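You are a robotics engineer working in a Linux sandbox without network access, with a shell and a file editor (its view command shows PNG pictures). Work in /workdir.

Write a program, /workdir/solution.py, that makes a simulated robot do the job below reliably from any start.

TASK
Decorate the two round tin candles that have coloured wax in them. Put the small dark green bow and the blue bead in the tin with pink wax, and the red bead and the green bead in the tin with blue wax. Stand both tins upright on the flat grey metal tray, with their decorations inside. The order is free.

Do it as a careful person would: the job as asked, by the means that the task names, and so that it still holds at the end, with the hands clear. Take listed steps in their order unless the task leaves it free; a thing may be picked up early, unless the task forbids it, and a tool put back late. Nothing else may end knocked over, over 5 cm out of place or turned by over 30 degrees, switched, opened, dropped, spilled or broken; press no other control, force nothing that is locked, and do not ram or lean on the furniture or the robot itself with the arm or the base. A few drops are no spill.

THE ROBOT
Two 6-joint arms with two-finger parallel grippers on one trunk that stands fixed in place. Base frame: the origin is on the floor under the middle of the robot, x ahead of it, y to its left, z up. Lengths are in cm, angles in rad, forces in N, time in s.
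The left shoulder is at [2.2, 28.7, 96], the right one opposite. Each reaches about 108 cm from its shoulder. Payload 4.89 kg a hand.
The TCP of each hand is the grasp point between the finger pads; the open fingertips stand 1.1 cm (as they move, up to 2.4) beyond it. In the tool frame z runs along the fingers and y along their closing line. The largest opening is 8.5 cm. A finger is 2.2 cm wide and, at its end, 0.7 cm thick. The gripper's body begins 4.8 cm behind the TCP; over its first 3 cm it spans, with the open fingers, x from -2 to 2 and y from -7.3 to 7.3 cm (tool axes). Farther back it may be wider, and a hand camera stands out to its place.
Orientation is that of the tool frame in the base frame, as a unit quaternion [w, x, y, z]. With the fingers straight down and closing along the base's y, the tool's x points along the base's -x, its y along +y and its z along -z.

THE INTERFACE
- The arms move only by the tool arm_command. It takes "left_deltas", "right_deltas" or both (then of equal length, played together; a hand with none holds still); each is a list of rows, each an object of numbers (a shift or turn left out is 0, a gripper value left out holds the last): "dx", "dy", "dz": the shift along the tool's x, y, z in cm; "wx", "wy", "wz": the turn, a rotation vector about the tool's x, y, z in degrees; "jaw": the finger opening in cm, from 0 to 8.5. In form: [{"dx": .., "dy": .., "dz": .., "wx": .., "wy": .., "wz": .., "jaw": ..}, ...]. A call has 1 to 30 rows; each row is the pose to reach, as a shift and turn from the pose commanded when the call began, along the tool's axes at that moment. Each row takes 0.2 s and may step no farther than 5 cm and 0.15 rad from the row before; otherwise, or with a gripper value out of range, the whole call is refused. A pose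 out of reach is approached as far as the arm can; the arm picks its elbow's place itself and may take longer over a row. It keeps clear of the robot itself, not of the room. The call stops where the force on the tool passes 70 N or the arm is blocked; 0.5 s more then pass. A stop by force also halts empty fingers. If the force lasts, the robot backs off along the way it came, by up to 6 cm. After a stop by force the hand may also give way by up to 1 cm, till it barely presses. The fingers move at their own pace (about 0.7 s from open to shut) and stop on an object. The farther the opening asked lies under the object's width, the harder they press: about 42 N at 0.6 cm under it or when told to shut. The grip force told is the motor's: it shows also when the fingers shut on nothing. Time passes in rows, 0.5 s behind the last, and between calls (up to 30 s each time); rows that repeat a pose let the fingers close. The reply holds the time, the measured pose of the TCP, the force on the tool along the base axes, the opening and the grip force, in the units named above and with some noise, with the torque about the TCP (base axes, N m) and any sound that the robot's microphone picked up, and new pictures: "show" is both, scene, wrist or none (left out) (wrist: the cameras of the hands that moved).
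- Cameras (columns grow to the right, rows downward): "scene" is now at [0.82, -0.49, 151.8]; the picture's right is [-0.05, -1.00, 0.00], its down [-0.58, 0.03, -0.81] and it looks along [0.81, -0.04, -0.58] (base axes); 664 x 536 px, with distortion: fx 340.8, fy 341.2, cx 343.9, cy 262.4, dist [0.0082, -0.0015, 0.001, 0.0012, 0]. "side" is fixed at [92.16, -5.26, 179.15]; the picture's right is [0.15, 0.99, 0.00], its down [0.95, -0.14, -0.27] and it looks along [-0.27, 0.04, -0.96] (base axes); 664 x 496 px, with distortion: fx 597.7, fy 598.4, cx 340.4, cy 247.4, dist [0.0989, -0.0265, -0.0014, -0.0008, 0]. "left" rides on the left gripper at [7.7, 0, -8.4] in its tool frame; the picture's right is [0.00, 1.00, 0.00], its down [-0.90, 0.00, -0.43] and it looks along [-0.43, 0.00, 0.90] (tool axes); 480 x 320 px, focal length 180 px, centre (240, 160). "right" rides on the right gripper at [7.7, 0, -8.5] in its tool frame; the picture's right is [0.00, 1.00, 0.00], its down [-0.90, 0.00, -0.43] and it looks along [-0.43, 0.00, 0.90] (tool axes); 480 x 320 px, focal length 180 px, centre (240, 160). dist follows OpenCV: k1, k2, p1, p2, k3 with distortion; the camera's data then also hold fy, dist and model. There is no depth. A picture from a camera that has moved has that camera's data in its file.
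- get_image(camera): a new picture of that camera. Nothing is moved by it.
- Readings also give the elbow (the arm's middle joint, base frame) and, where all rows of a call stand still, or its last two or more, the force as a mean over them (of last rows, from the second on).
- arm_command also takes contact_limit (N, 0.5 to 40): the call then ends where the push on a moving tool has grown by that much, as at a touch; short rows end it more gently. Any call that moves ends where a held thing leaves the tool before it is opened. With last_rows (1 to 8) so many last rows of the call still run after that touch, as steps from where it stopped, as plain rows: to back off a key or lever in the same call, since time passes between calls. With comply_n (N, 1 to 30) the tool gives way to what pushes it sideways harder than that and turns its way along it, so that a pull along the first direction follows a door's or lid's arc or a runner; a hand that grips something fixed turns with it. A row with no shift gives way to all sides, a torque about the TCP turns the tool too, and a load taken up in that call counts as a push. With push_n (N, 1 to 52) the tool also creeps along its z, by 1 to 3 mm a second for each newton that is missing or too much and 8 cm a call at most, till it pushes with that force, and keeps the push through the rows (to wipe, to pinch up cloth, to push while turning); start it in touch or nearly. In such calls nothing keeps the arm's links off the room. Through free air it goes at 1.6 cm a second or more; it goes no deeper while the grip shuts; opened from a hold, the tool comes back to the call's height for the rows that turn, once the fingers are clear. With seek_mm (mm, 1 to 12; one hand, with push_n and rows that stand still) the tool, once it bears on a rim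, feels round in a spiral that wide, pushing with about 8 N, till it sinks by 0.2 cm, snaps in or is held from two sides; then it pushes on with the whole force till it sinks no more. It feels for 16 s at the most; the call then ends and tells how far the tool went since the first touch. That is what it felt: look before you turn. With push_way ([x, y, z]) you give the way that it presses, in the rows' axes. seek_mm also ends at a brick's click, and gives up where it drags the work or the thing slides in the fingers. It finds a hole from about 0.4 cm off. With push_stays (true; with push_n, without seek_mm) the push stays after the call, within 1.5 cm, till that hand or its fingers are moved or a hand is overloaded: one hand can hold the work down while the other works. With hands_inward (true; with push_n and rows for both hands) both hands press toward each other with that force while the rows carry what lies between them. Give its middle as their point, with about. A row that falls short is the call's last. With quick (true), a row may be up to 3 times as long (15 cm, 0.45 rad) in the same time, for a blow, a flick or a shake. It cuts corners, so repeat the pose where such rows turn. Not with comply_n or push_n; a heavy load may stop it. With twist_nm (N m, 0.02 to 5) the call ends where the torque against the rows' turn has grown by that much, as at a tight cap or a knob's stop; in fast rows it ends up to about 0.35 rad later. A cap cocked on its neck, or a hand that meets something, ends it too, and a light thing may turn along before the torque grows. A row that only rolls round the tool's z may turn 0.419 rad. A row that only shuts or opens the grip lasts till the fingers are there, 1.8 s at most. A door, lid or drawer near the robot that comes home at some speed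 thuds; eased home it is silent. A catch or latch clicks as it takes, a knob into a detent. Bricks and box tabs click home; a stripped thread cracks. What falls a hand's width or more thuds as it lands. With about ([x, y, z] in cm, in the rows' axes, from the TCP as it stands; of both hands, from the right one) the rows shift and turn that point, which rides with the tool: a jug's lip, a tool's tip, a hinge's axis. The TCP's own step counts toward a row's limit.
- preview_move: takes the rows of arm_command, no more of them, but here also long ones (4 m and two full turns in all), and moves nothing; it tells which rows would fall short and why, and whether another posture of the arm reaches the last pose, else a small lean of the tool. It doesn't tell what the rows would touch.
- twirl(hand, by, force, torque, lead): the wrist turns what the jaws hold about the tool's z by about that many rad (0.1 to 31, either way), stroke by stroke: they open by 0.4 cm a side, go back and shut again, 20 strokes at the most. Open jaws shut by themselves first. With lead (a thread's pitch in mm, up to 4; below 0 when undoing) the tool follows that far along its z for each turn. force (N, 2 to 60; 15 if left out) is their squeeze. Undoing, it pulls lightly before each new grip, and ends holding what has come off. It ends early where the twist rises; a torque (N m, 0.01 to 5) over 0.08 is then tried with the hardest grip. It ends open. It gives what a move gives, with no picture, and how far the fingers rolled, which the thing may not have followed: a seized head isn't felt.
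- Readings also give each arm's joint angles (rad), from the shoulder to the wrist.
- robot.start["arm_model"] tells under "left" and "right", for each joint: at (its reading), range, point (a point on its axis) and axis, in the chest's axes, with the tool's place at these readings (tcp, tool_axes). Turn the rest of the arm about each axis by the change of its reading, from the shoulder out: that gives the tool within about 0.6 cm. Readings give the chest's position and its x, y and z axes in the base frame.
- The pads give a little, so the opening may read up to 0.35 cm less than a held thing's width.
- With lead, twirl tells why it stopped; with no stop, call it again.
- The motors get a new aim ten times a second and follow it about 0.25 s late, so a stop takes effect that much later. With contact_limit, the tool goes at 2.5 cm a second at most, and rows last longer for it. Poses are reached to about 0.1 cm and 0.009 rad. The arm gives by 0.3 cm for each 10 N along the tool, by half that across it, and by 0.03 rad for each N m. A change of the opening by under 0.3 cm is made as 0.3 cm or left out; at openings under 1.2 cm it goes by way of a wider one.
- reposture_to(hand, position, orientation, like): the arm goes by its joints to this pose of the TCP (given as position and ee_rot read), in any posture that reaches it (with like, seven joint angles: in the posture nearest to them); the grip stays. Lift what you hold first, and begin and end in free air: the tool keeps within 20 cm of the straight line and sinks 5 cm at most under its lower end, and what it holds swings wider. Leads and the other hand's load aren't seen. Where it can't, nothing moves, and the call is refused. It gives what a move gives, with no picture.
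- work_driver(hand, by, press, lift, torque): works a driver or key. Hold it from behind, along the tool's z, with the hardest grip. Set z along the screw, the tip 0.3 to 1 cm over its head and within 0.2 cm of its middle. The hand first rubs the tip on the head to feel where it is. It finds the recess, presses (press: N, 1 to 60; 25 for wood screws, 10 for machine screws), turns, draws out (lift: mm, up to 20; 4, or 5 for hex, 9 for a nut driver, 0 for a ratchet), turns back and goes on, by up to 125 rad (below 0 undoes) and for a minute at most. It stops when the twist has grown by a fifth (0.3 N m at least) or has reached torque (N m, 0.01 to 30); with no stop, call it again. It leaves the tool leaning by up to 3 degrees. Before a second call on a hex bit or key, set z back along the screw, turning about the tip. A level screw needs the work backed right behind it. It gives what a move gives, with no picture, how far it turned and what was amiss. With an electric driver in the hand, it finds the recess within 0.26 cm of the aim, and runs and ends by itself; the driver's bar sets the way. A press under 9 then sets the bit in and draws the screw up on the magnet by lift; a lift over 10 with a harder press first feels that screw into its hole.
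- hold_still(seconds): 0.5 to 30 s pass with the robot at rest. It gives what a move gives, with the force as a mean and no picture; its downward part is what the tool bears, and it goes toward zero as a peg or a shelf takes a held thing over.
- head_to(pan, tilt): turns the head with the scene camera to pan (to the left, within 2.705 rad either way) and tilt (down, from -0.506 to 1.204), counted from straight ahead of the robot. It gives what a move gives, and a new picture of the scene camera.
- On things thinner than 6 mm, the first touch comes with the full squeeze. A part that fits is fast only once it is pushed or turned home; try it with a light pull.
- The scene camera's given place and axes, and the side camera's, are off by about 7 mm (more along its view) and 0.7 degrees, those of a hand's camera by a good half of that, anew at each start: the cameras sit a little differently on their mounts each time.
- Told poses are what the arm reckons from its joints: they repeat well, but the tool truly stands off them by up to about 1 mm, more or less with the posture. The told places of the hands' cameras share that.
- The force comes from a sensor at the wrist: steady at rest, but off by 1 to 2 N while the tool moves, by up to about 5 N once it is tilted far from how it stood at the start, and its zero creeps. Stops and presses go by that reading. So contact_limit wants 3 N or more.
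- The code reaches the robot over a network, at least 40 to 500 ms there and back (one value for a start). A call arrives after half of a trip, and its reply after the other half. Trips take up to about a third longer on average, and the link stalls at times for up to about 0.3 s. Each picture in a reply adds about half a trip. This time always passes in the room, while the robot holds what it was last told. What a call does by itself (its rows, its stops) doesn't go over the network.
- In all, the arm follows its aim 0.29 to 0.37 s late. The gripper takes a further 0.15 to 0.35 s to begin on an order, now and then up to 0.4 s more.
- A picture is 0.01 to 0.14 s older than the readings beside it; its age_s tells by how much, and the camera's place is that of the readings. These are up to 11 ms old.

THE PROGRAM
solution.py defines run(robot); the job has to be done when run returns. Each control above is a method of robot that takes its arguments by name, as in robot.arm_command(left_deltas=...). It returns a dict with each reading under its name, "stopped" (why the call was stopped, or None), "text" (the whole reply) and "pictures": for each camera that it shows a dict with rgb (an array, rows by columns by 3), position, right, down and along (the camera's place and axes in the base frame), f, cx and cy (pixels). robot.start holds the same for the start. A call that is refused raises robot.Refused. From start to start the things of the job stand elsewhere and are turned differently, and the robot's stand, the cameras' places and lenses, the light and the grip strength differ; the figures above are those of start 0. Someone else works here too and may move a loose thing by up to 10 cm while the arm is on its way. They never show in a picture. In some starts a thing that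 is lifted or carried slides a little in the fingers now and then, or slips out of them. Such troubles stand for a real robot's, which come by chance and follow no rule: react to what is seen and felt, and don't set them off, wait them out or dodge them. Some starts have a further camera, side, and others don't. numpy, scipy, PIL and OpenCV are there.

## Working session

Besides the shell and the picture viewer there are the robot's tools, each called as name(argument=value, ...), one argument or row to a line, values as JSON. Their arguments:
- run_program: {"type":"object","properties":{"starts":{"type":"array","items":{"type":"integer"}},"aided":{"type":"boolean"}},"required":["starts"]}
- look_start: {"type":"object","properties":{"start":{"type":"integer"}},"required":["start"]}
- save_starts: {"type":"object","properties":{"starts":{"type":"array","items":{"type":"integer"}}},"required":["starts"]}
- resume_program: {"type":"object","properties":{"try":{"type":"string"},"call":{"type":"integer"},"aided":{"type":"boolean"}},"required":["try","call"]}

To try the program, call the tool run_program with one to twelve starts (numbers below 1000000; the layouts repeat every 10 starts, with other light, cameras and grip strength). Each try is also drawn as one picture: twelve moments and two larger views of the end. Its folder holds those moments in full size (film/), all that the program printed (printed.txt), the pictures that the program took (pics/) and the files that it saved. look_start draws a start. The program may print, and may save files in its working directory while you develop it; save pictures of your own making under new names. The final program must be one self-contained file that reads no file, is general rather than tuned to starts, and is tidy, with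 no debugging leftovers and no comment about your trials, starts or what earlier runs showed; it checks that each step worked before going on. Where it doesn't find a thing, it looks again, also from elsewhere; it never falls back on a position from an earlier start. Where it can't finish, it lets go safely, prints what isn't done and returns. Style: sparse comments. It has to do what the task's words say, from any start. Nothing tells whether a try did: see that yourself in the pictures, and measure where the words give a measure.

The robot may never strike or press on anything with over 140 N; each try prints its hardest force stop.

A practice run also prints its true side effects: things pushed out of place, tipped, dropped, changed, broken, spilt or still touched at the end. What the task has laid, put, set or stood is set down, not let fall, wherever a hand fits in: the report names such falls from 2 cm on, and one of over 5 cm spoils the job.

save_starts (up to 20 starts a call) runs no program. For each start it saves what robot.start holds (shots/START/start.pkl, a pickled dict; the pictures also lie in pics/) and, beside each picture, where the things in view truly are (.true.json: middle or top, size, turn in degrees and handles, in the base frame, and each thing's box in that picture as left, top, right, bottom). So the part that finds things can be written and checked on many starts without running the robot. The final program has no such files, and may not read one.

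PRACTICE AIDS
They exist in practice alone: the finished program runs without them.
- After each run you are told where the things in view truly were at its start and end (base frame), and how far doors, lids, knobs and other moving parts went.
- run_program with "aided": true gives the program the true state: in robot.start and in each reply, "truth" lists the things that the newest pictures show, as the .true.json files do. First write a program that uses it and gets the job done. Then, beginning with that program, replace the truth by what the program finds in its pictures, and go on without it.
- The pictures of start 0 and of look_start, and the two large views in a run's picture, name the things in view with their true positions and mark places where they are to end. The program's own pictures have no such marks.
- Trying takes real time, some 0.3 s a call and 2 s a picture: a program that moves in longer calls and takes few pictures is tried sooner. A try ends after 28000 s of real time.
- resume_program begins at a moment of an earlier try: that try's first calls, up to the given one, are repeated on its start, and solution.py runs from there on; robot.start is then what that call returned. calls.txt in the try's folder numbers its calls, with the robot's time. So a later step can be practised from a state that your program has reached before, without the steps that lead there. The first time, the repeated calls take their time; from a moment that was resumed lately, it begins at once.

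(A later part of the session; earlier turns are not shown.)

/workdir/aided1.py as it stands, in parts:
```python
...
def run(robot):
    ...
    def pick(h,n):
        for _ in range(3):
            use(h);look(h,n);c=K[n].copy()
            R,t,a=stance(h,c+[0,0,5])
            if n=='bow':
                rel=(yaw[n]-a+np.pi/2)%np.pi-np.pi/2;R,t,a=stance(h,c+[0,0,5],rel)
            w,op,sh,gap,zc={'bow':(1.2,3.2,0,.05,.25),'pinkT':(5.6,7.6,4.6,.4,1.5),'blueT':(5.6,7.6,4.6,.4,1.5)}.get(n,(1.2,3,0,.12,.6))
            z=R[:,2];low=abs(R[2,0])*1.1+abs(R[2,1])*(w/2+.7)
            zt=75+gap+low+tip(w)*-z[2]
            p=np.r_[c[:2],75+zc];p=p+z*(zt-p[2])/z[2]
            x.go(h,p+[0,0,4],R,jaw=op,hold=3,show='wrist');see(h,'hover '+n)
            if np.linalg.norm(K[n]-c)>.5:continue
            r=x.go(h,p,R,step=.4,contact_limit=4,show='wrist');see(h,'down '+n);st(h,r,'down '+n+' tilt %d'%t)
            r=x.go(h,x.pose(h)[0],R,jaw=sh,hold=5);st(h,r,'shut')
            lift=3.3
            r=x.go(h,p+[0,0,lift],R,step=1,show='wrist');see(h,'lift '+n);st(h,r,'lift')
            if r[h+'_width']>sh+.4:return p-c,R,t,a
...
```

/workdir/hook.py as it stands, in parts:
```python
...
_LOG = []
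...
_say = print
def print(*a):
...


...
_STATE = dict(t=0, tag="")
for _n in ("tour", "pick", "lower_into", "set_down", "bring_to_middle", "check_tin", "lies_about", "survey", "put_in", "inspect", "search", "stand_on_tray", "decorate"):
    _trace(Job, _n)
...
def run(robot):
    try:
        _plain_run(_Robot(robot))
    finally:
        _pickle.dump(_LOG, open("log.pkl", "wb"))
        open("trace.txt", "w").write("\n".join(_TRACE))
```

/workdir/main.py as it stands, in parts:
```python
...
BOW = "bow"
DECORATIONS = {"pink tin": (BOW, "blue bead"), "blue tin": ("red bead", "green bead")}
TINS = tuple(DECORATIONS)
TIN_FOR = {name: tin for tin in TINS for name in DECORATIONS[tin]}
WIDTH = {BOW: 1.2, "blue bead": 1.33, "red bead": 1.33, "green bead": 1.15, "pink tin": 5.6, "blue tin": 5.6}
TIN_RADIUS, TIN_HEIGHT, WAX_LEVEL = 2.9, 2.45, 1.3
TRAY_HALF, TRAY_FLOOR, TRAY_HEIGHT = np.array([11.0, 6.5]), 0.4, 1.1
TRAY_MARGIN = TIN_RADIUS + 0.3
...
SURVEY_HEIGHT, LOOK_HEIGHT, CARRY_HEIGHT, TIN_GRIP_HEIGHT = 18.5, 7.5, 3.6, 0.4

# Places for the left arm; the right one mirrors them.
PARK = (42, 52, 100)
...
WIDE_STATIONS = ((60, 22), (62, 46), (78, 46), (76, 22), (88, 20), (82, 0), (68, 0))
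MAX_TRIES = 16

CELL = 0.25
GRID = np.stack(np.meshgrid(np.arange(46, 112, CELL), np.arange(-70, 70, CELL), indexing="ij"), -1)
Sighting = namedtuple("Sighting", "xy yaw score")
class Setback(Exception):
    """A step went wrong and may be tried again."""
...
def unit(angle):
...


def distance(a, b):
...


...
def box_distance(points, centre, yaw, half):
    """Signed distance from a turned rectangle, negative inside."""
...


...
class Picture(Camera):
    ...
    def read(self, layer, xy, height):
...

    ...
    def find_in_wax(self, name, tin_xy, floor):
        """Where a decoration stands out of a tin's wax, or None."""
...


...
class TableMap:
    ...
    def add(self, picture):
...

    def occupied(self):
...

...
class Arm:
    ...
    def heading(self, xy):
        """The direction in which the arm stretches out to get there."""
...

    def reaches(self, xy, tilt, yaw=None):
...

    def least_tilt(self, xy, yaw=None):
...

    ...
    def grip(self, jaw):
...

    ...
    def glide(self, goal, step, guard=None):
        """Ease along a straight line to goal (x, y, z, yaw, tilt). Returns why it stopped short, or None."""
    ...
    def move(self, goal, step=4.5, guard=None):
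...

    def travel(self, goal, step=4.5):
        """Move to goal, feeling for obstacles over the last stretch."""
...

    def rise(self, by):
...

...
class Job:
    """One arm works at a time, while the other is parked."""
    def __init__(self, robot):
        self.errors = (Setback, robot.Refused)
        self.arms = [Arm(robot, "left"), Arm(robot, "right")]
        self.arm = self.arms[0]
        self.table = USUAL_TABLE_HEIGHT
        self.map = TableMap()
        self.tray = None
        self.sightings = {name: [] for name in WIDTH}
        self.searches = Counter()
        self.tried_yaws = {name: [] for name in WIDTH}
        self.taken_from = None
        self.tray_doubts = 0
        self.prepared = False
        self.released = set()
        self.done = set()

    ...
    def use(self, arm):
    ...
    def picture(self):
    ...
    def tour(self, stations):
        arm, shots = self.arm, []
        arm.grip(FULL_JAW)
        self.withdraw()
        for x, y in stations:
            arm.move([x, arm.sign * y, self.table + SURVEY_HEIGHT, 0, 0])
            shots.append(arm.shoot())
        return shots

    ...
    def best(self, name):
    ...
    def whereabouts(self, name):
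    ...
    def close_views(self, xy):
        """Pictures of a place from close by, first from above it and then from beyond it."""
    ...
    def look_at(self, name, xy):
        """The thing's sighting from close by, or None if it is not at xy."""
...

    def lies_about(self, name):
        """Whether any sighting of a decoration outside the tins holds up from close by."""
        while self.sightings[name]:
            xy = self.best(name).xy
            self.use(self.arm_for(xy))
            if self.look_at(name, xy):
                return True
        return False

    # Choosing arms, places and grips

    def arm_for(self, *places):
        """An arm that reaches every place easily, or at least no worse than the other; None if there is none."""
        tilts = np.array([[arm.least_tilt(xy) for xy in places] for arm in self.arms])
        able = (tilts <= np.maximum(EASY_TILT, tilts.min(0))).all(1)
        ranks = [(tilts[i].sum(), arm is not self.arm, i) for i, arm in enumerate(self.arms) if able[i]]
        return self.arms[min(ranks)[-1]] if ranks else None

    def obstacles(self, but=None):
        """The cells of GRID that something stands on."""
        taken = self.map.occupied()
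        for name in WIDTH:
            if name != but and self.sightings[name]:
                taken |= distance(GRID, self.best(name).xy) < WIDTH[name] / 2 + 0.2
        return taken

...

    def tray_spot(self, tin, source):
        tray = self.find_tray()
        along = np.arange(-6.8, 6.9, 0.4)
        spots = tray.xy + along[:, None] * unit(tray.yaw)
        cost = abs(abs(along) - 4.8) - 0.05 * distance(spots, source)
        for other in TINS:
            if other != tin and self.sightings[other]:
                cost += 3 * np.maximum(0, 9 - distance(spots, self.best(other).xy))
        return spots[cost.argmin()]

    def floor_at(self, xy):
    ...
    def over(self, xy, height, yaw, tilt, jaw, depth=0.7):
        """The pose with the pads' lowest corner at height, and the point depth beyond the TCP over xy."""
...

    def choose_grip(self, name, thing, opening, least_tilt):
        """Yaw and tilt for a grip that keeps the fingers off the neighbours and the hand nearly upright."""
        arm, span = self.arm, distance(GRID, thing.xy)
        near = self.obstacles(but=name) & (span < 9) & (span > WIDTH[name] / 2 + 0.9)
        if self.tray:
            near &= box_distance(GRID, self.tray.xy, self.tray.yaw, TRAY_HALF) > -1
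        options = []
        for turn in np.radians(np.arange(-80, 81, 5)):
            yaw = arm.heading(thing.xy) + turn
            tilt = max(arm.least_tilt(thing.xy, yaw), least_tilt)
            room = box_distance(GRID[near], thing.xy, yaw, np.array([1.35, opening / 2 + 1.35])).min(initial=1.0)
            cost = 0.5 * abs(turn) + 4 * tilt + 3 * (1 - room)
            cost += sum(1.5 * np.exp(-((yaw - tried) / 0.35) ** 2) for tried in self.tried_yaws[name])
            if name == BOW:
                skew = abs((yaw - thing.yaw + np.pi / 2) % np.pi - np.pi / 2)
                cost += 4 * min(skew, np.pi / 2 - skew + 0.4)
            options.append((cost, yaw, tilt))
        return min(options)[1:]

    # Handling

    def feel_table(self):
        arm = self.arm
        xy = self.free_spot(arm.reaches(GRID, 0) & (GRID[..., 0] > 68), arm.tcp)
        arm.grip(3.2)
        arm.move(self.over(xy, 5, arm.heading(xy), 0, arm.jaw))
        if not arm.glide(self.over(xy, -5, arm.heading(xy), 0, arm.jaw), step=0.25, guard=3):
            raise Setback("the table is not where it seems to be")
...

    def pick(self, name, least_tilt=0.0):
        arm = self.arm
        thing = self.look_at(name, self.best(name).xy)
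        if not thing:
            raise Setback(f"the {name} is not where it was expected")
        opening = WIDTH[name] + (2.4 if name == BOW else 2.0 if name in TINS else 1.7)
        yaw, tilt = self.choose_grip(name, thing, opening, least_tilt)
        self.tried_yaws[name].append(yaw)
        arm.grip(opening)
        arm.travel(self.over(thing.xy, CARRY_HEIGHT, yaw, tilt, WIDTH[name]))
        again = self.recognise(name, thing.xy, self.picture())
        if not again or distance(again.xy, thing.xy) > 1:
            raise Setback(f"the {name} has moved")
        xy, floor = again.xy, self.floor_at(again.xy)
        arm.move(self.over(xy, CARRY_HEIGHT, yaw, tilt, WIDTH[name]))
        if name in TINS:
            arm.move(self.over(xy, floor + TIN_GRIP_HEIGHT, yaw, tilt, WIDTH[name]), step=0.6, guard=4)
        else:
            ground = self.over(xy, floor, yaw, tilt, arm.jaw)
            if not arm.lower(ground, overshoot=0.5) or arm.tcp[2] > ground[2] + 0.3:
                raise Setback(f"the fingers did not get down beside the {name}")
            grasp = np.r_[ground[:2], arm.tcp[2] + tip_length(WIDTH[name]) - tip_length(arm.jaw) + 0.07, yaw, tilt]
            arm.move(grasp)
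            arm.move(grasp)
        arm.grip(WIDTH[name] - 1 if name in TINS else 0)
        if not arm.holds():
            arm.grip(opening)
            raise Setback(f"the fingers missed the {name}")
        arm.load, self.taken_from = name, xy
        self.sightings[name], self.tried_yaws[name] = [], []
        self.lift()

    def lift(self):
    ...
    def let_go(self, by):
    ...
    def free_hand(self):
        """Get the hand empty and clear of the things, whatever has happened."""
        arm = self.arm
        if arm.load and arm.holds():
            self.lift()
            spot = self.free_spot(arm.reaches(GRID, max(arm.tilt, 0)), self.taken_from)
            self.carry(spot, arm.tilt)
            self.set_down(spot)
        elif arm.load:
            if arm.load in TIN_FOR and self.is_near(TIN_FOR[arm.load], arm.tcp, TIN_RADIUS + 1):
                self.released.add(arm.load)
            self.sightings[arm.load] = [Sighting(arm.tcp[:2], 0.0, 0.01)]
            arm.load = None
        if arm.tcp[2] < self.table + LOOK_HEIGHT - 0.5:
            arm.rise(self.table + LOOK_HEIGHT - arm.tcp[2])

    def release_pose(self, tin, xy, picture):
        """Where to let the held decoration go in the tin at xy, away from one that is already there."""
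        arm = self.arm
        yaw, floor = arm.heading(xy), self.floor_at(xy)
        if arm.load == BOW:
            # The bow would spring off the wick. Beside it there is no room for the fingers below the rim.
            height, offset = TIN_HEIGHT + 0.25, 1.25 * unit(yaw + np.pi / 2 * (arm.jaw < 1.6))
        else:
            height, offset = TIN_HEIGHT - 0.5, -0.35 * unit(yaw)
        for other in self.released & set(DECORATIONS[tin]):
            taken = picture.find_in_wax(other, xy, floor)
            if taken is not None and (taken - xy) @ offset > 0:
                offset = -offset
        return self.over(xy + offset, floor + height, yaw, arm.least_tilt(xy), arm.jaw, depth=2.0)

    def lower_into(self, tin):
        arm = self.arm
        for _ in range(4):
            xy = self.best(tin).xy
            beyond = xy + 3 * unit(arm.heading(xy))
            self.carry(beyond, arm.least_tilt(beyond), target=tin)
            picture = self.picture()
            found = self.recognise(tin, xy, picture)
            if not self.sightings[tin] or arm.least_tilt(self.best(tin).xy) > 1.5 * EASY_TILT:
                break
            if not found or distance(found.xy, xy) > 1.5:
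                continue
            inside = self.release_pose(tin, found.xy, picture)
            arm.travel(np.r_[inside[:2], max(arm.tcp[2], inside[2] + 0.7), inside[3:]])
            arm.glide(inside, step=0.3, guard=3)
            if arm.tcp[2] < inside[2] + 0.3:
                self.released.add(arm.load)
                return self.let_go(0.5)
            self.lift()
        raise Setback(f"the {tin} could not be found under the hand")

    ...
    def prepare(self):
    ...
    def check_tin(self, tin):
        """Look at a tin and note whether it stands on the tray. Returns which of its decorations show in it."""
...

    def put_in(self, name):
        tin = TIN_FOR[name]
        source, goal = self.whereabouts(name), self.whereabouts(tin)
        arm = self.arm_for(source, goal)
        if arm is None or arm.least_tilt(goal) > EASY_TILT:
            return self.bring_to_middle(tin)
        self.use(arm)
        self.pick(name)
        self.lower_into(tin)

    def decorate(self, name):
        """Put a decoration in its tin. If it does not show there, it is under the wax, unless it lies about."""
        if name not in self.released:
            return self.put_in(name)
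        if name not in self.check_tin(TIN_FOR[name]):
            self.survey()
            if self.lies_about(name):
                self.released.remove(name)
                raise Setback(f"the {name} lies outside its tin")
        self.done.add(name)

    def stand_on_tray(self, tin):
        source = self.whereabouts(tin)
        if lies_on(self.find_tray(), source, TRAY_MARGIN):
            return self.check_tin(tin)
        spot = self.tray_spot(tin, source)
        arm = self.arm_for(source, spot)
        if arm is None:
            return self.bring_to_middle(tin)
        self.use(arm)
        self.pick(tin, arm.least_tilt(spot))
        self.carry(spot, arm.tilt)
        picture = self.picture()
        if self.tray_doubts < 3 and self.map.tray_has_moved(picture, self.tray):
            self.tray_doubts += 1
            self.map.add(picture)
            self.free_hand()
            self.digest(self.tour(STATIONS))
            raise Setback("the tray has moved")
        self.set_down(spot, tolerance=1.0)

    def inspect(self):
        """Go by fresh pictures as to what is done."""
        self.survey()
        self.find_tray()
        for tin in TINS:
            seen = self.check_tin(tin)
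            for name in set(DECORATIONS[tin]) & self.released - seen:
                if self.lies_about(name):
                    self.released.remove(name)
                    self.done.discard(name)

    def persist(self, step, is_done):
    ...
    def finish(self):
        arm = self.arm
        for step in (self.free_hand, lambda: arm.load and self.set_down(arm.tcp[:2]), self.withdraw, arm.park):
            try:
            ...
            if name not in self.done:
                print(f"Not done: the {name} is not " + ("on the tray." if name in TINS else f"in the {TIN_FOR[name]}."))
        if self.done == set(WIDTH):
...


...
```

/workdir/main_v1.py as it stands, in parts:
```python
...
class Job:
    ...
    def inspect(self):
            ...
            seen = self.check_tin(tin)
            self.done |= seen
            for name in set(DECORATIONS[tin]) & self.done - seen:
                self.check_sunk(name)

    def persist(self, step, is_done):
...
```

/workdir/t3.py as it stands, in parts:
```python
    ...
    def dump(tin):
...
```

```bash
cd /workdir && cp main.py main_v2.py && python3 - <<'E'
s=open('main.py').read()
def rep(a,b):
    global s
    assert s.count(a)==1,(s.count(a),a)
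    s=s.replace(a,b)
def between(a,b,new):
    global s
    i=s.index(a);j=s.index(b,i)
    s=s[:i]+new+s[j:]
rep("TRAY_HALF, TRAY_FLOOR, TRAY_HEIGHT = np.array([11.0, 6.5]), 0.4, 1.1","TRAY_HALF, TRAY_FLOOR, TRAY_HEIGHT, TRAY_LIP = np.array([11.0, 6.5]), 0.4, 1.1, 0.6")
between("# Places for the left arm","MAX_TRIES",'''# Places for the left arm; the right one mirrors them. A station is x, y and the hand's tilt.
PARK = (42, 52, 100)
STATIONS = ((66, 33, 0), (83, 30, 0), (83, 10, 0), (66, 11, 0))
WIDE_STATIONS = ((60, 22, 0), (62, 46, 0), (78, 46, 0), (76, 22, 0), (90, 22, 0.45), (88, 4, 0.45), (70, 0, 0))
''')
rep('''        for x, y in stations:
            arm.move([x, arm.sign * y, self.table + SURVEY_HEIGHT, 0, 0])''','''        for x, y, tilt in stations:
            arm.move([x, arm.sign * y, self.table + SURVEY_HEIGHT, 0, tilt])''')
rep("self.tried_yaws = {name: [] for name in WIDTH}","self.tried_grips = {name: [] for name in WIDTH}")
between("    def obstacles(self","    def tray_spot(",'''    def sighted_cells(self, but=None):
        cells = np.zeros(GRID.shape[:2], bool)
        for name in WIDTH:
            if name != but and self.sightings[name]:
                cells |= distance(GRID, self.best(name).xy) < WIDTH[name] / 2 + 0.2
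        return cells

    def neighbours(self, name, xy):
        """Points of whatever stands around a thing."""
        span = distance(GRID, xy)
        cells = self.map.occupied() & (span > WIDTH[name] / 2 + 0.9)
        if self.tray:
            edge = box_distance(GRID, self.tray.xy, self.tray.yaw, TRAY_HALF)
            cells = np.where(edge < 0, edge > -TRAY_LIP, cells)
        return GRID[(cells | self.sighted_cells(but=name)) & (span < 9)]

    def free_spot(self, allowed, near):
        room = ndimage.distance_transform_edt(~(self.map.occupied() | self.sighted_cells()), CELL)
        merit = np.where(allowed, np.minimum(room, 7.5) - 0.08 * distance(GRID, near), -np.inf)
        cell = np.unravel_index(merit.argmax(), merit.shape)
        if room[cell] < 4 or not allowed[cell]:
            raise Setback("there is no free place on the table")
        return GRID[cell]

''')
between("    def choose_grip(","    # Handling",'''    def choose_grip(self, name, thing, opening, least_tilt):
        """Yaw, tilt and a shift along the pads that keep the fingers off the neighbours and the hand nearly upright."""
        arm, neighbours = self.arm, self.neighbours(name, thing.xy)
        options = []
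        for turn, shift in itertools.product(np.radians(np.arange(-90, 91, 5)), (0,) if name in TINS else (0, -0.7, 0.7)):
            yaw = arm.heading(thing.xy) + turn
            tilt = max(arm.least_tilt(thing.xy, yaw), least_tilt)
            fingers = np.array([1.35, opening / 2 + 1.35])
            room = box_distance(neighbours, thing.xy + shift * unit(yaw), yaw, fingers).min(initial=1.0)
            cost = 0.5 * abs(turn) + 4 * tilt - 3 * room - 8 * min(room, 0) + 3 * bool(shift)
            cost += sum(2 * np.exp(-((yaw - y) / 0.35) ** 2) for y, s in self.tried_grips[name] if s == shift)
            if name == BOW:
                skew = abs((yaw - thing.yaw + np.pi / 2) % np.pi - np.pi / 2)
                cost += 8 * min(skew, np.pi / 2 - skew + 0.4)
            options.append((cost, yaw, tilt, shift))
        return min(options)[1:]

''')
between("    def pick(self","        arm.move(self.over(xy, CARRY_HEIGHT, yaw, tilt, WIDTH[name]))",'''    def pick(self, name, least_tilt=0.0):
        """Take a thing and lift it. Returns whether it sits in the middle of the pads."""
        arm = self.arm
        thing = self.look_at(name, self.best(name).xy)
        if not thing:
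            raise Setback(f"the {name} is not where it was expected")
        opening = WIDTH[name] + (2.2 if name == BOW else 2.0 if name in TINS else 1.7)
        yaw, tilt, shift = self.choose_grip(name, thing, opening, least_tilt)
        self.tried_grips[name].append((yaw, shift))
        arm.grip(opening)
        arm.travel(self.over(thing.xy, CARRY_HEIGHT, yaw, tilt, WIDTH[name]))
        floor = self.floor_at(thing.xy)
        # On the shiny tray, the hand's own reflection may hide the thing from this close.
        again = self.recognise(name, thing.xy, self.picture()) or (floor and thing)
        if not again or distance(again.xy, thing.xy) > 1:
            raise Setback(f"the {name} has moved")
        xy = again.xy + shift * unit(yaw)
''')
rep('''        self.sightings[name], self.tried_yaws[name] = [], []
        self.lift()
''','''        self.sightings[name], self.tried_grips[name] = [], []
        self.lift()
        return not shift
''')
rep("spot = self.free_spot(arm.reaches(GRID, max(arm.tilt, 0)), self.taken_from)","spot = self.free_spot(arm.reaches(GRID, 0), self.taken_from)")
between("    def release_pose(","    def lower_into(",'''    def release_pose(self, tin, xy, picture):
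        """Where to let the held decoration go in the tin at xy, away from one that is already there."""
        arm = self.arm
        yaw, floor = arm.heading(xy), self.floor_at(xy)
        # The light bow can spring out after a short fall, so it goes right down to the wick.
        height, offset = (WAX_LEVEL + 0.1, 0.2) if arm.load == BOW else (WAX_LEVEL + 0.65, -0.35)
        for other in self.released & set(DECORATIONS[tin]):
            taken = picture.find_in_wax(other, xy, floor)
            if taken is not None and offset * (taken - xy) @ unit(yaw) > 0:
                offset = -offset
        return self.over(xy + offset * unit(yaw), floor + height, yaw, arm.least_tilt(xy), arm.jaw, depth=2.0)

''')
rep('''            arm.travel(np.r_[inside[:2], max(arm.tcp[2], inside[2] + 0.7), inside[3:]])
            arm.glide(inside, step=0.3, guard=3)
            if arm.tcp[2] < inside[2] + 0.3:
                self.released.add(arm.load)
                return self.let_go(0.5)
''','''            arm.travel(np.r_[inside[:2], arm.tcp[2], inside[3:]])
            touched = arm.glide(inside, step=0.15, guard=3)
            if arm.tcp[2] < self.over(xy, self.floor_at(xy) + TIN_HEIGHT - 0.2, arm.yaw, arm.tilt, arm.jaw)[2]:
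                if touched:
                    arm.rise(0.08)
                self.released.add(arm.load)
                return self.let_go(0.4)
''')
rep('''        self.pick(name)
        self.lower_into(tin)
''','''        if self.pick(name) and arm.jaw < WIDTH[name] + 0.35:
            self.lower_into(tin)
        else:
            # Held like this it would not fit in the tin: lay it down in the open for a better grip.
            self.free_hand()
''')
between("    def decorate(self","    def stand_on_tray",'''    def decorate(self, name):
        if name not in self.released:
            self.put_in(name)
        elif name in self.check_tin(TIN_FOR[name]):
            self.done.add(name)
        else:
            self.whereabouts(name)
            self.take_back_if_outside(name)

''')
between("    def lies_about(self","    # Choosing arms",'''''')
rep('''    def put_in(self, name):''','''    def take_back_if_outside(self, name):
        """A decoration is to be put in anew if a sighting outside its tin holds up from close by."""
        while self.sightings[name]:
            xy = self.best(name).xy
            self.use(self.arm_for(xy))
            if self.look_at(name, xy):
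                self.released.discard(name)
                self.done.discard(name)
                return print(f"The {name} lies outside its tin.")

    def put_in(self, name):''')
rep('''            for name in set(DECORATIONS[tin]) & self.released - seen:
                if self.lies_about(name):
                    self.released.remove(name)
                    self.done.discard(name)
''','''            self.done |= seen
            for name in set(DECORATIONS[tin]) & self.released - seen:
                self.take_back_if_outside(name)
''')
rep('''        """Go by fresh pictures as to what is done."""''','''        """Go by fresh pictures as to what is done. A decoration seen in its tin before may have sunk under the wax."""''')
rep("for _ in range(4):\n            for name in (*TIN_FOR","for _ in range(3):\n            for name in (*TIN_FOR")
rep('''print(f"Not done: the {name} is not " + ("on the tray." if name in TINS else f"in the {TIN_FOR[name]}."))''','''place = "on the tray" if name in TINS else f"in the {TIN_FOR[name]}"
                print(f"Not done: the {name} has not been seen {place}.")''')
open('main.py','w').write(s)
h=open('hook.py').read()
h=h.replace('"lies_about", ','"take_back_if_outside", ').replace('_pickle.dump(_LOG, ','_pickle.dump(_LOG[:80], ')
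open('hook.py','w').write(h)
E
python3 -c "import main"
cat > t4.py <<'E'


def _work(self):
    rng = np.random.default_rng()
    self.prepare()
    def true(name):
        key = "bow" if name == BOW else name.split()[0] + " glass"
        return next((t for t in _STATE["truth"] if key in t["name"]), None)
    plain = self.recognise
    def recognise(name, xy, picture):
        found = plain(name, xy, picture)
        t = true(name) if name in TIN_FOR else None
        if t and distance(t["centre"], xy) < 3:
            found = Sighting(np.array(t["centre"][:2]), np.radians(t["yaw"]), 9.)
            self.sightings[name] = [found]
        return found
    self.recognise = recognise
    T = [t for l in _LOG for t in l["truth"] if t["name"] == "cooling tray"][0]
    c, yaw = np.array(T["centre"][:2]), np.radians(T["yaw"] + 90)
    out = [f"tray err {distance(c, self.tray.xy):.2f} {np.degrees((yaw - self.tray.yaw + np.pi / 2) % np.pi - np.pi / 2):.0f}"]
    self.use(self.arms[0]); a = self.arm
    names = [n for n in TIN_FOR if a.least_tilt(self.best(n).xy) < .4]
    plan = [n for n in names for _ in range(5 if n == BOW else 2)][:10]
    for k, name in enumerate(plan + [None]):
        try:
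            if k and plan[k - 1] != name and a.load:
                self.free_hand()
            if name is None:
                break
            if not a.load:
                self.pick(name)
            u, v = rng.uniform(-1, 1, 2) * [8, 3.5]
            sides = rng.choice([-1, 1], 2)
            mode = rng.choice(["mid", "long", "short", "corner"], p=[.25, .35, .2, .2])
            gap = rng.uniform(.05, .4) + (1.0 if name == BOW else .67)
            if mode in ("long", "corner"): v = sides[1] * (6.0 - gap)
            if mode in ("short", "corner"): u = sides[0] * (10.5 - gap)
            spot = c + u * unit(yaw) + v * unit(yaw + np.pi / 2)
            if a.least_tilt(spot) > .3: spot = 2 * c - spot
            tilt = a.least_tilt(spot); y = a.heading(spot) + (rng.uniform(-1.2, 1.2) if tilt == 0 else 0)
            a.move(self.over(spot, 3.6, y, tilt, a.jaw, 2.2)); a.move(self.over(spot, 1.35, y, tilt, a.jaw, 2.2), step=.8)
            self.let_go(.6)
            _STATE["tag"] = "extra"
            for p in self.close_views(spot): pass
            t = true(name); xy = np.array(t["centre"][:2]); self.sightings[name] = [Sighting(xy, 0, 1)]
            if k % 3 == 0:
                a.move([*(xy + rng.uniform(-8, 8, 2) - [4, 0]), self.table + SURVEY_HEIGHT, 0, 0]); self.picture()
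            note = f"{name[:4]} {mode} edge {box_distance(xy, c, yaw, TRAY_HALF):.2f} z{t['centre'][2]}:"
            for _ in range(4):
                try:
                    note += " ok" if self.pick(name) else " ok-shift"; note += f" {a.jaw:.1f}"
                    break
                except Setback as e:
                    note += " " + str(e).split()[3]; self.free_hand()
                    self.sightings[name] = [Sighting(np.array(true(name)["centre"][:2]), 0, 1)]
            out.append(note)
        except Exception as e:
            out.append("ERR " + repr(e)[:60]); self.free_hand()
    _say(" | ".join(out))


Job.work = _work
Job.finish = lambda self: None
E
cat main.py hook.py t4.py > solution.py
```

```text
(no output)
```

run_program(
  starts=[207,211,212,215,219],
  aided=true,
)

```text
start 207: the program ran to its end; ended at 616 s after 330 calls; force stops 0; side effects: cooling tray was pushed out of place; picture: runs/030_start207/film.png
truly, at the start (base frame, cm): green resin bow middle [68.8, 27.2, 75.2], turned 35.0 degrees; candle tin middle [84.2, -1.5, 76.3], turned -25.0 degrees; blue glass bead middle [80.6, -15.3, 75.7], turned -108.0 degrees; cooling tray middle [83.0, 15.0, 75.6], turned -90.0 degrees; red glass bead middle [75.7, -19.9, 75.7], turned -16.0 degrees; candle tin middle [87.5, -26.7, 76.3], turned 14.0 degrees; green glass bead middle [78.2, -28.1, 75.6], turned 56.0 degrees; cream glass bead middle [78.0, -25.0, 75.5], turned -90.0 degrees
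truly, at the end (base frame, cm): green resin bow middle [88.8, 25.9, 77.2], turned 70.0 degrees; candle tin middle [84.2, -1.5, 76.3], turned -25.0 degrees; blue glass bead middle [74.4, 2.7, 75.6], turned -62.0 degrees; cooling tray middle [81.7, 23.4, 76.5], turned -61.0 degrees; red glass bead middle [79.2, 9.8, 75.7], turned 32.0 degrees; candle tin middle [87.5, -26.7, 76.3], turned 14.0 degrees; green glass bead middle [78.2, -28.1, 75.6], turned 56.0 degrees; kitchen scale tare button middle [94.5, 27.2, 76.9], slid to -0.0 (shut 0.0, open 0.2); glue gun plug middle [101.3, 3.2, 75.7], turned -70.0 degrees; orange socket button middle [109.4, 1.7, 78.1], slid to -0.0 (shut 0.0, open 0.3); kitchen scale middle [102.9, 33.0, 75.9], turned -88.0 degrees; red socket button middle [109.0, -3.9, 78.1], slid to -0.0 (shut 0.0, open 0.3); glue gun cord middle [107.6, -7.7, 76.3]; green socket button middle [108.5, -9.6, 78.1], slid to -0.0 (shut 0.0, open 0.3); cream glass bead middle [78.0, -25.0, 75.5], turned -90.0 degrees; power strip middle [110.4, -9.2, 76.5], turned -95.0 degrees
truly, parts that move: kitchen scale tare button slides from 0 (shut) to 2 (open) mm: -0 at the start, -0 to -0 on the way, -0 at the end; orange socket button slides from 0 (shut) to 3 (open) mm: -0 at the start, -0 to -0 on the way, -0 at the end; red socket button slides from 0 (shut) to 3 (open) mm: -0 at the start, -0 to -0 on the way, -0 at the end; green socket button slides from 0 (shut) to 3 (open) mm: -0 at the start, -0 to -0 on the way, -0 at the end; blue socket button slides from 0 (shut) to 3 (open) mm: -0 at the start, -0 to -0 on the way, -0 at the end; hot plate dial turns from 0 (shut) to 243 (open) degrees: 0 at the start, 0 to 0 on the way, 0 at the end; yellow socket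 button slides from 0 (shut) to 3 (open) mm: -0 at the start, -0 to -0 on the way, -0 at the end
tray err 0.00 0 | ERR Setback('the bow slipped out of the fingers') | ERR Setback('the bow is not where it was expected') | bow corner edge -1.60 z75.6: ok 1.6 | bow long edge -2.20 z75.6: ok 1.6 | bow corner edge -1.20 z77.3: not not not not | blue mid edge -1.80 z75.7: not not not not | blue long edge -2.00 z75.6: not ok-shift 1.4 | red  mid edge -5.10 z75.7: not not the is | ERR Setback('the fingers did not get down beside the red bead')

start 211: the program ran to its end; ended at 791 s after 395 calls; force stops 0; side effects: cooling tray was pushed out of place; picture: runs/030_start211/film.png
truly, at the start (base frame, cm): green resin bow middle [89.9, 16.2, 75.2], turned 41.0 degrees; candle tin middle [77.6, -6.7, 76.3], turned 34.0 degrees; blue glass bead middle [69.7, -19.5, 75.7], turned -127.0 degrees; cooling tray middle [71.2, 32.9, 75.6], turned 168.0 degrees; red glass bead middle [63.1, 2.7, 75.7], turned 25.0 degrees; candle tin middle [83.9, -29.1, 76.3], turned -151.0 degrees; green glass bead middle [72.0, -13.6, 75.6], turned -42.0 degrees; cream glass bead middle [73.0, -25.0, 75.5], turned -90.0 degrees; kitchen scale tare button middle [88.9, 27.5, 76.9], slid to -0.0 (shut 0.0, open 0.2)
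truly, at the end (base frame, cm): green resin bow middle [61.2, 44.7, 75.6], turned -16.0 degrees; candle tin middle [77.6, -6.7, 76.3], turned 34.0 degrees; blue glass bead middle [79.9, 50.1, 76.1], turned 161.0 degrees; cooling tray middle [69.1, 52.6, 75.6], turned 106.0 degrees; red glass bead middle [74.9, 38.8, 75.6], turned -158.0 degrees; candle tin middle [83.9, -29.1, 76.3], turned -151.0 degrees; green glass bead middle [67.9, 34.4, 75.6], turned -66.0 degrees; kitchen scale tare button middle [88.9, 27.5, 76.9], slid to -0.0 (shut 0.0, open 0.2); kitchen scale middle [97.5, 33.0, 75.9], turned -90.0 degrees; sponge middle [92.0, 55.5, 76.6]; glue gun plug middle [96.3, 3.2, 75.7], turned -70.0 degrees
truly, parts that move: kitchen scale tare button slides from 0 (shut) to 2 (open) mm: -0 at the start, -0 to -0 on the way, -0 at the end; orange socket button slides from 0 (shut) to 3 (open) mm: -0 at the start, -0 to -0 on the way, -0 at the end; red socket button slides from 0 (shut) to 3 (open) mm: -0 at the start, -0 to -0 on the way, -0 at the end; green socket button slides from 0 (shut) to 3 (open) mm: -0 at the start, -0 to -0 on the way, -0 at the end; hot plate dial turns from 0 (shut) to 243 (open) degrees: 0 at the start, 0 to 0 on the way, 0 at the end; blue socket button slides from 0 (shut) to 3 (open) mm: -0 at the start, -0 to -0 on the way, -0 at the end; yellow socket button slides from 0 (shut) to 3 (open) mm: -0 at the start, -0 to -0 on the way, -0 at the end
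tray err 0.25 0 | bow long edge -1.58 z75.6: ok-shift 1.8 | bow mid edge -6.09 z75.6: ok 1.2 | bow corner edge -1.54 z75.6: not not not not | ERR Setback('the fingers did not get down beside the bow') | ERR Setback('the fingers did not get down beside the bow') | blue long edge -1.50 z76.1: ok-shift 1.4 | ERR Setback('the move was stopped: stopped in row 8 (left hand): | red  corner edge -1.31 z75.7: not not ok-shift 1.3 | red  mid edge -1.11 z75.7: not not not ok 1.3 | gree mid edge 4.72 z75.6: ok-shift 1.1

start 212: the program ran to its end; ended at 550 s after 317 calls; force stops 0; side effects: cooling tray was pushed out of place; picture: runs/030_start212/film.png
truly, at the start (base frame, cm): green resin bow middle [87.8, 0.3, 75.2], turned 154.0 degrees; candle tin middle [79.2, 2.2, 76.3], turned 128.0 degrees; blue glass bead middle [64.0, 1.6, 75.7], turned 124.0 degrees; cooling tray middle [70.6, 22.0, 75.6], turned 125.0 degrees; red glass bead middle [63.7, -9.9, 75.7], turned 124.0 degrees; candle tin middle [94.6, -22.8, 76.3], turned -6.0 degrees; green glass bead middle [73.4, -7.4, 75.6], turned 80.0 degrees; cream glass bead middle [73.0, -25.0, 75.5], turned -90.0 degrees; hot plate dial middle [97.5, -47.1, 77.8], turned to 0.0 degrees (shut 0.0, open 243.0); steel stirring spoon middle [102.8, -43.9, 85.8], turned 28.0 degrees; steel melting pot middle [101.9, -42.1, 85.0], turned -97.0 degrees
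truly, at the end (base frame, cm): green resin bow middle [62.9, -6.7, 75.6], turned 124.0 degrees; candle tin middle [79.2, 2.2, 76.3], turned 128.0 degrees; blue glass bead middle [65.4, 36.9, 75.7], turned -42.0 degrees; cooling tray middle [72.9, -5.5, 75.6], turned 68.0 degrees; red glass bead middle [81.2, 12.5, 75.6], turned -153.0 degrees; candle tin middle [94.6, -22.8, 76.3], turned -6.0 degrees; green glass bead middle [65.9, 3.4, 75.9], turned 47.0 degrees; cream glass bead middle [73.0, -25.0, 75.5], turned -90.0 degrees; glue gun plug middle [96.3, 3.2, 75.7], turned -70.0 degrees; kitchen scale tare button middle [88.9, 27.5, 76.9], slid to -0.0 (shut 0.0, open 0.2); orange socket button middle [104.4, 1.7, 78.1], slid to -0.0 (shut 0.0, open 0.3); glue gun cord middle [102.6, -7.7, 76.3]; red socket button middle [104.0, -3.9, 78.1], slid to -0.0 (shut 0.0, open 0.3); green socket button middle [103.5, -9.6, 78.1], slid to -0.0 (shut 0.0, open 0.3); yellow socket button middle [103.1, -15.2, 78.1], slid to -0.0 (shut 0.0, open 0.3); power strip middle [105.4, -9.2, 76.5], turned -95.0 degrees
truly, parts that move: hot plate dial turns from 0 (shut) to 243 (open) degrees: 0 at the start, 0 to 0 on the way, 0 at the end; kitchen scale tare button slides from 0 (shut) to 2 (open) mm: -0 at the start, -0 to -0 on the way, -0 at the end; orange socket button slides from 0 (shut) to 3 (open) mm: -0 at the start, -0 to -0 on the way, -0 at the end; red socket button slides from 0 (shut) to 3 (open) mm: -0 at the start, -0 to -0 on the way, -0 at the end; green socket button slides from 0 (shut) to 3 (open) mm: -0 at the start, -0 to -0 on the way, -0 at the end; blue socket button slides from 0 (shut) to 3 (open) mm: -0 at the start, -0 to -0 on the way, -0 at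 the end; yellow socket button slides from 0 (shut) to 3 (open) mm: -0 at the start, -0 to -0 on the way, -0 at the end; glue gun trigger turns from 0 (shut) to 20 (open) degrees: -0 at the start, -0 to -0 on the way, -0 at the end
tray err 0.27 -1 | bow corner edge -1.43 z75.6: not not not not | ERR Setback('the fingers did not get down beside the bow') | ERR Setback('the fingers did not get down beside the bow') | ERR Setback('the fingers did not get down beside the bow') | ERR Setback('the fingers did not get down beside the bow') | blue mid edge -4.07 z76.1: ok 1.4 | blue long edge -1.53 z76.1: ok-shift 1.4 | red  corner edge -5.71 z76.1: ok 1.4 | red  short edge -5.20 z76.1: ok 1.4 | gree corner edge -0.90 z76.0: not ok 1.4

start 215: the program ran to its end; ended at 561 s after 277 calls; force stops 0; side effects: none; picture: runs/030_start215/film.png
truly, at the start (base frame, cm): green resin bow middle [81.3, -7.7, 75.2], turned -109.0 degrees; candle tin middle [77.2, 9.6, 76.3], turned -91.0 degrees; blue glass bead middle [81.2, 2.8, 75.7], turned 148.0 degrees; cooling tray middle [77.4, 34.7, 75.6], turned -68.0 degrees; red glass bead middle [74.3, -33.9, 75.7], turned -44.0 degrees; candle tin middle [87.1, -22.9, 76.3], turned 161.0 degrees; green glass bead middle [72.7, -14.4, 75.6], turned -2.0 degrees; cream glass bead middle [78.0, -25.0, 75.5], turned -90.0 degrees
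truly, at the end (base frame, cm): green resin bow middle [70.9, 26.2, 75.6], turned 38.0 degrees; candle tin middle [77.2, 9.6, 76.3], turned -91.0 degrees; blue glass bead middle [71.6, 48.4, 75.6], turned 144.0 degrees; cooling tray middle [77.4, 34.7, 75.6], turned -68.0 degrees; red glass bead middle [74.3, -33.9, 75.7], turned -44.0 degrees; candle tin middle [87.1, -22.9, 76.3], turned 161.0 degrees; green glass bead middle [69.7, 27.0, 75.9], turned -136.0 degrees; kitchen scale tare button middle [93.9, 27.5, 76.9], slid to -0.0 (shut 0.0, open 0.2); kitchen scale middle [102.5, 33.0, 75.9], turned -90.0 degrees; sponge middle [97.0, 55.5, 76.6]; glue gun plug middle [101.3, 3.2, 75.7], turned -70.0 degrees
truly, parts that move: kitchen scale tare button slides from 0 (shut) to 2 (open) mm: -0 at the start, -0 to -0 on the way, -0 at the end; orange socket button slides from 0 (shut) to 3 (open) mm: -0 at the start, -0 to -0 on the way, -0 at the end; green socket button slides from 0 (shut) to 3 (open) mm: -0 at the start, -0 to -0 on the way, -0 at the end; yellow socket button slides from 0 (shut) to 3 (open) mm: -0 at the start, -0 to -0 on the way, -0 at the end; red socket button slides from 0 (shut) to 3 (open) mm: -0 at the start, -0 to -0 on the way, -0 at the end; hot plate dial turns from 0 (shut) to 243 (open) degrees: 0 at the start, 0 to 0 on the way, 0 at the end; blue socket button slides from 0 (shut) to 3 (open) mm: -0 at the start, -0 to -0 on the way, -0 at the end
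tray err 0.45 0 | bow corner edge -1.61 z75.6: not not not not | ERR Setback('the fingers did not get down beside the bow') | ERR Setback('the fingers did not get down beside the bow') | ERR Setback('the fingers did not get down beside the bow') | ERR Setback('the fingers did not get down beside the bow') | blue mid edge -4.78 z76.1: ok 1.4 | blue long edge -1.39 z76.1: ok-shift 1.4 | gree mid edge -3.20 z76.0: ok 1.2 | gree long edge -0.98 z75.9: not not not not

start 219: the program ran to its end; ended at 55 s after 24 calls; force stops 0; side effects: none; picture: runs/030_start219/film.png
truly, at the start (base frame, cm): green resin bow middle [71.4, -4.1, 75.2], turned 170.0 degrees; candle tin middle [87.8, -12.7, 76.3], turned -170.0 degrees; blue glass bead middle [63.8, 1.0, 75.7], turned -105.0 degrees; cooling tray middle [70.2, 29.1, 75.6], turned 161.0 degrees; red glass bead middle [70.7, -23.9, 75.7], turned 178.0 degrees; candle tin middle [75.5, 6.0, 76.3], turned 168.0 degrees; green glass bead middle [86.9, 1.5, 75.6], turned -88.0 degrees; cream glass bead middle [73.0, -20.0, 75.5], turned -90.0 degrees; kitchen scale tare button middle [88.9, 32.5, 76.9], slid to -0.0 (shut 0.0, open 0.2)
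truly, at the end (base frame, cm): green resin bow middle [71.4, -4.1, 75.2], turned 170.0 degrees; candle tin middle [87.8, -12.7, 76.3], turned -170.0 degrees; blue glass bead middle [63.8, 1.0, 75.7], turned -105.0 degrees; cooling tray middle [73.6, 36.0, 75.6], turned 161.0 degrees; red glass bead middle [70.7, -23.9, 75.7], turned 178.0 degrees; candle tin middle [75.5, 6.0, 76.3], turned 168.0 degrees; green glass bead middle [86.9, 1.5, 75.6], turned -88.0 degrees; cream glass bead middle [73.0, -20.0, 75.5], turned -90.0 degrees; blue socket button middle [102.6, -15.8, 78.1], slid to -0.0 (shut 0.0, open 0.3); yellow socket button middle [103.1, -10.2, 78.1], slid to -0.0 (shut 0.0, open 0.3); glue gun plug middle [96.3, 8.2, 75.7], turned -70.0 degrees; green socket button middle [103.5, -4.6, 78.1], slid to -0.0 (shut 0.0, open 0.3); glue gun cord middle [102.6, -2.7, 76.3]; red socket button middle [104.0, 1.1, 78.1], slid to -0.0 (shut 0.0, open 0.3); hot plate plug middle [106.2, -18.0, 79.1], turned -95.0 degrees; power strip middle [105.4, -4.2, 76.5], turned -95.0 degrees
truly, parts that move: kitchen scale tare button slides from 0 (shut) to 2 (open) mm: -0 at the start, -0 to -0 on the way, -0 at the end; orange socket button slides from 0 (shut) to 3 (open) mm: -0 at the start, -0 to -0 on the way, -0 at the end; red socket button slides from 0 (shut) to 3 (open) mm: -0 at the start, -0 to -0 on the way, -0 at the end; green socket button slides from 0 (shut) to 3 (open) mm: -0 at the start, -0 to -0 on the way, -0 at the end; yellow socket button slides from 0 (shut) to 3 (open) mm: -0 at the start, -0 to -0 on the way, -0 at the end; glue gun trigger turns from 0 (shut) to 20 (open) degrees: -0 at the start, -0 to -0 on the way, -0 at the end; hot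 plate dial turns from 0 (shut) to 243 (open) degrees: 0 at the start, 0 to 0 on the way, 0 at the end; blue socket button slides from 0 (shut) to 3 (open) mm: -0 at the start, -0 to -0 on the way, -0 at the end
54 #8 Giving up: AttributeError("'NoneType' object has no attribute 'xy'")
```

```bash
cd /workdir; ls; ls runs | tail -20; wc -l main.py hook.py t4.py
```

```text
F.pkl
aided1.py
cal.py
data.py
ev.py
explib.py
feat.py
feat2.py
hook.py
main.py
main_v1.py
main_v2.py
mont.py
p1.py
p2.py
pics
rig.py
rim.py
runs
shots
show.py
solution.py
start0
stats.py
t1.py
t2.py
t3.py
t4.py
tl.py
v
023_start201
023_start202
023_start203
023_start204
023_start205
023_start206
023_start207
023_start208
023_start209
024_start206
025_start206
026_start107
027_start206
028_start206
029_start202
030_start207
030_start211
030_start212
030_start215
030_start219
  946 main.py
   70 hook.py
   63 t4.py
 1079 total
```

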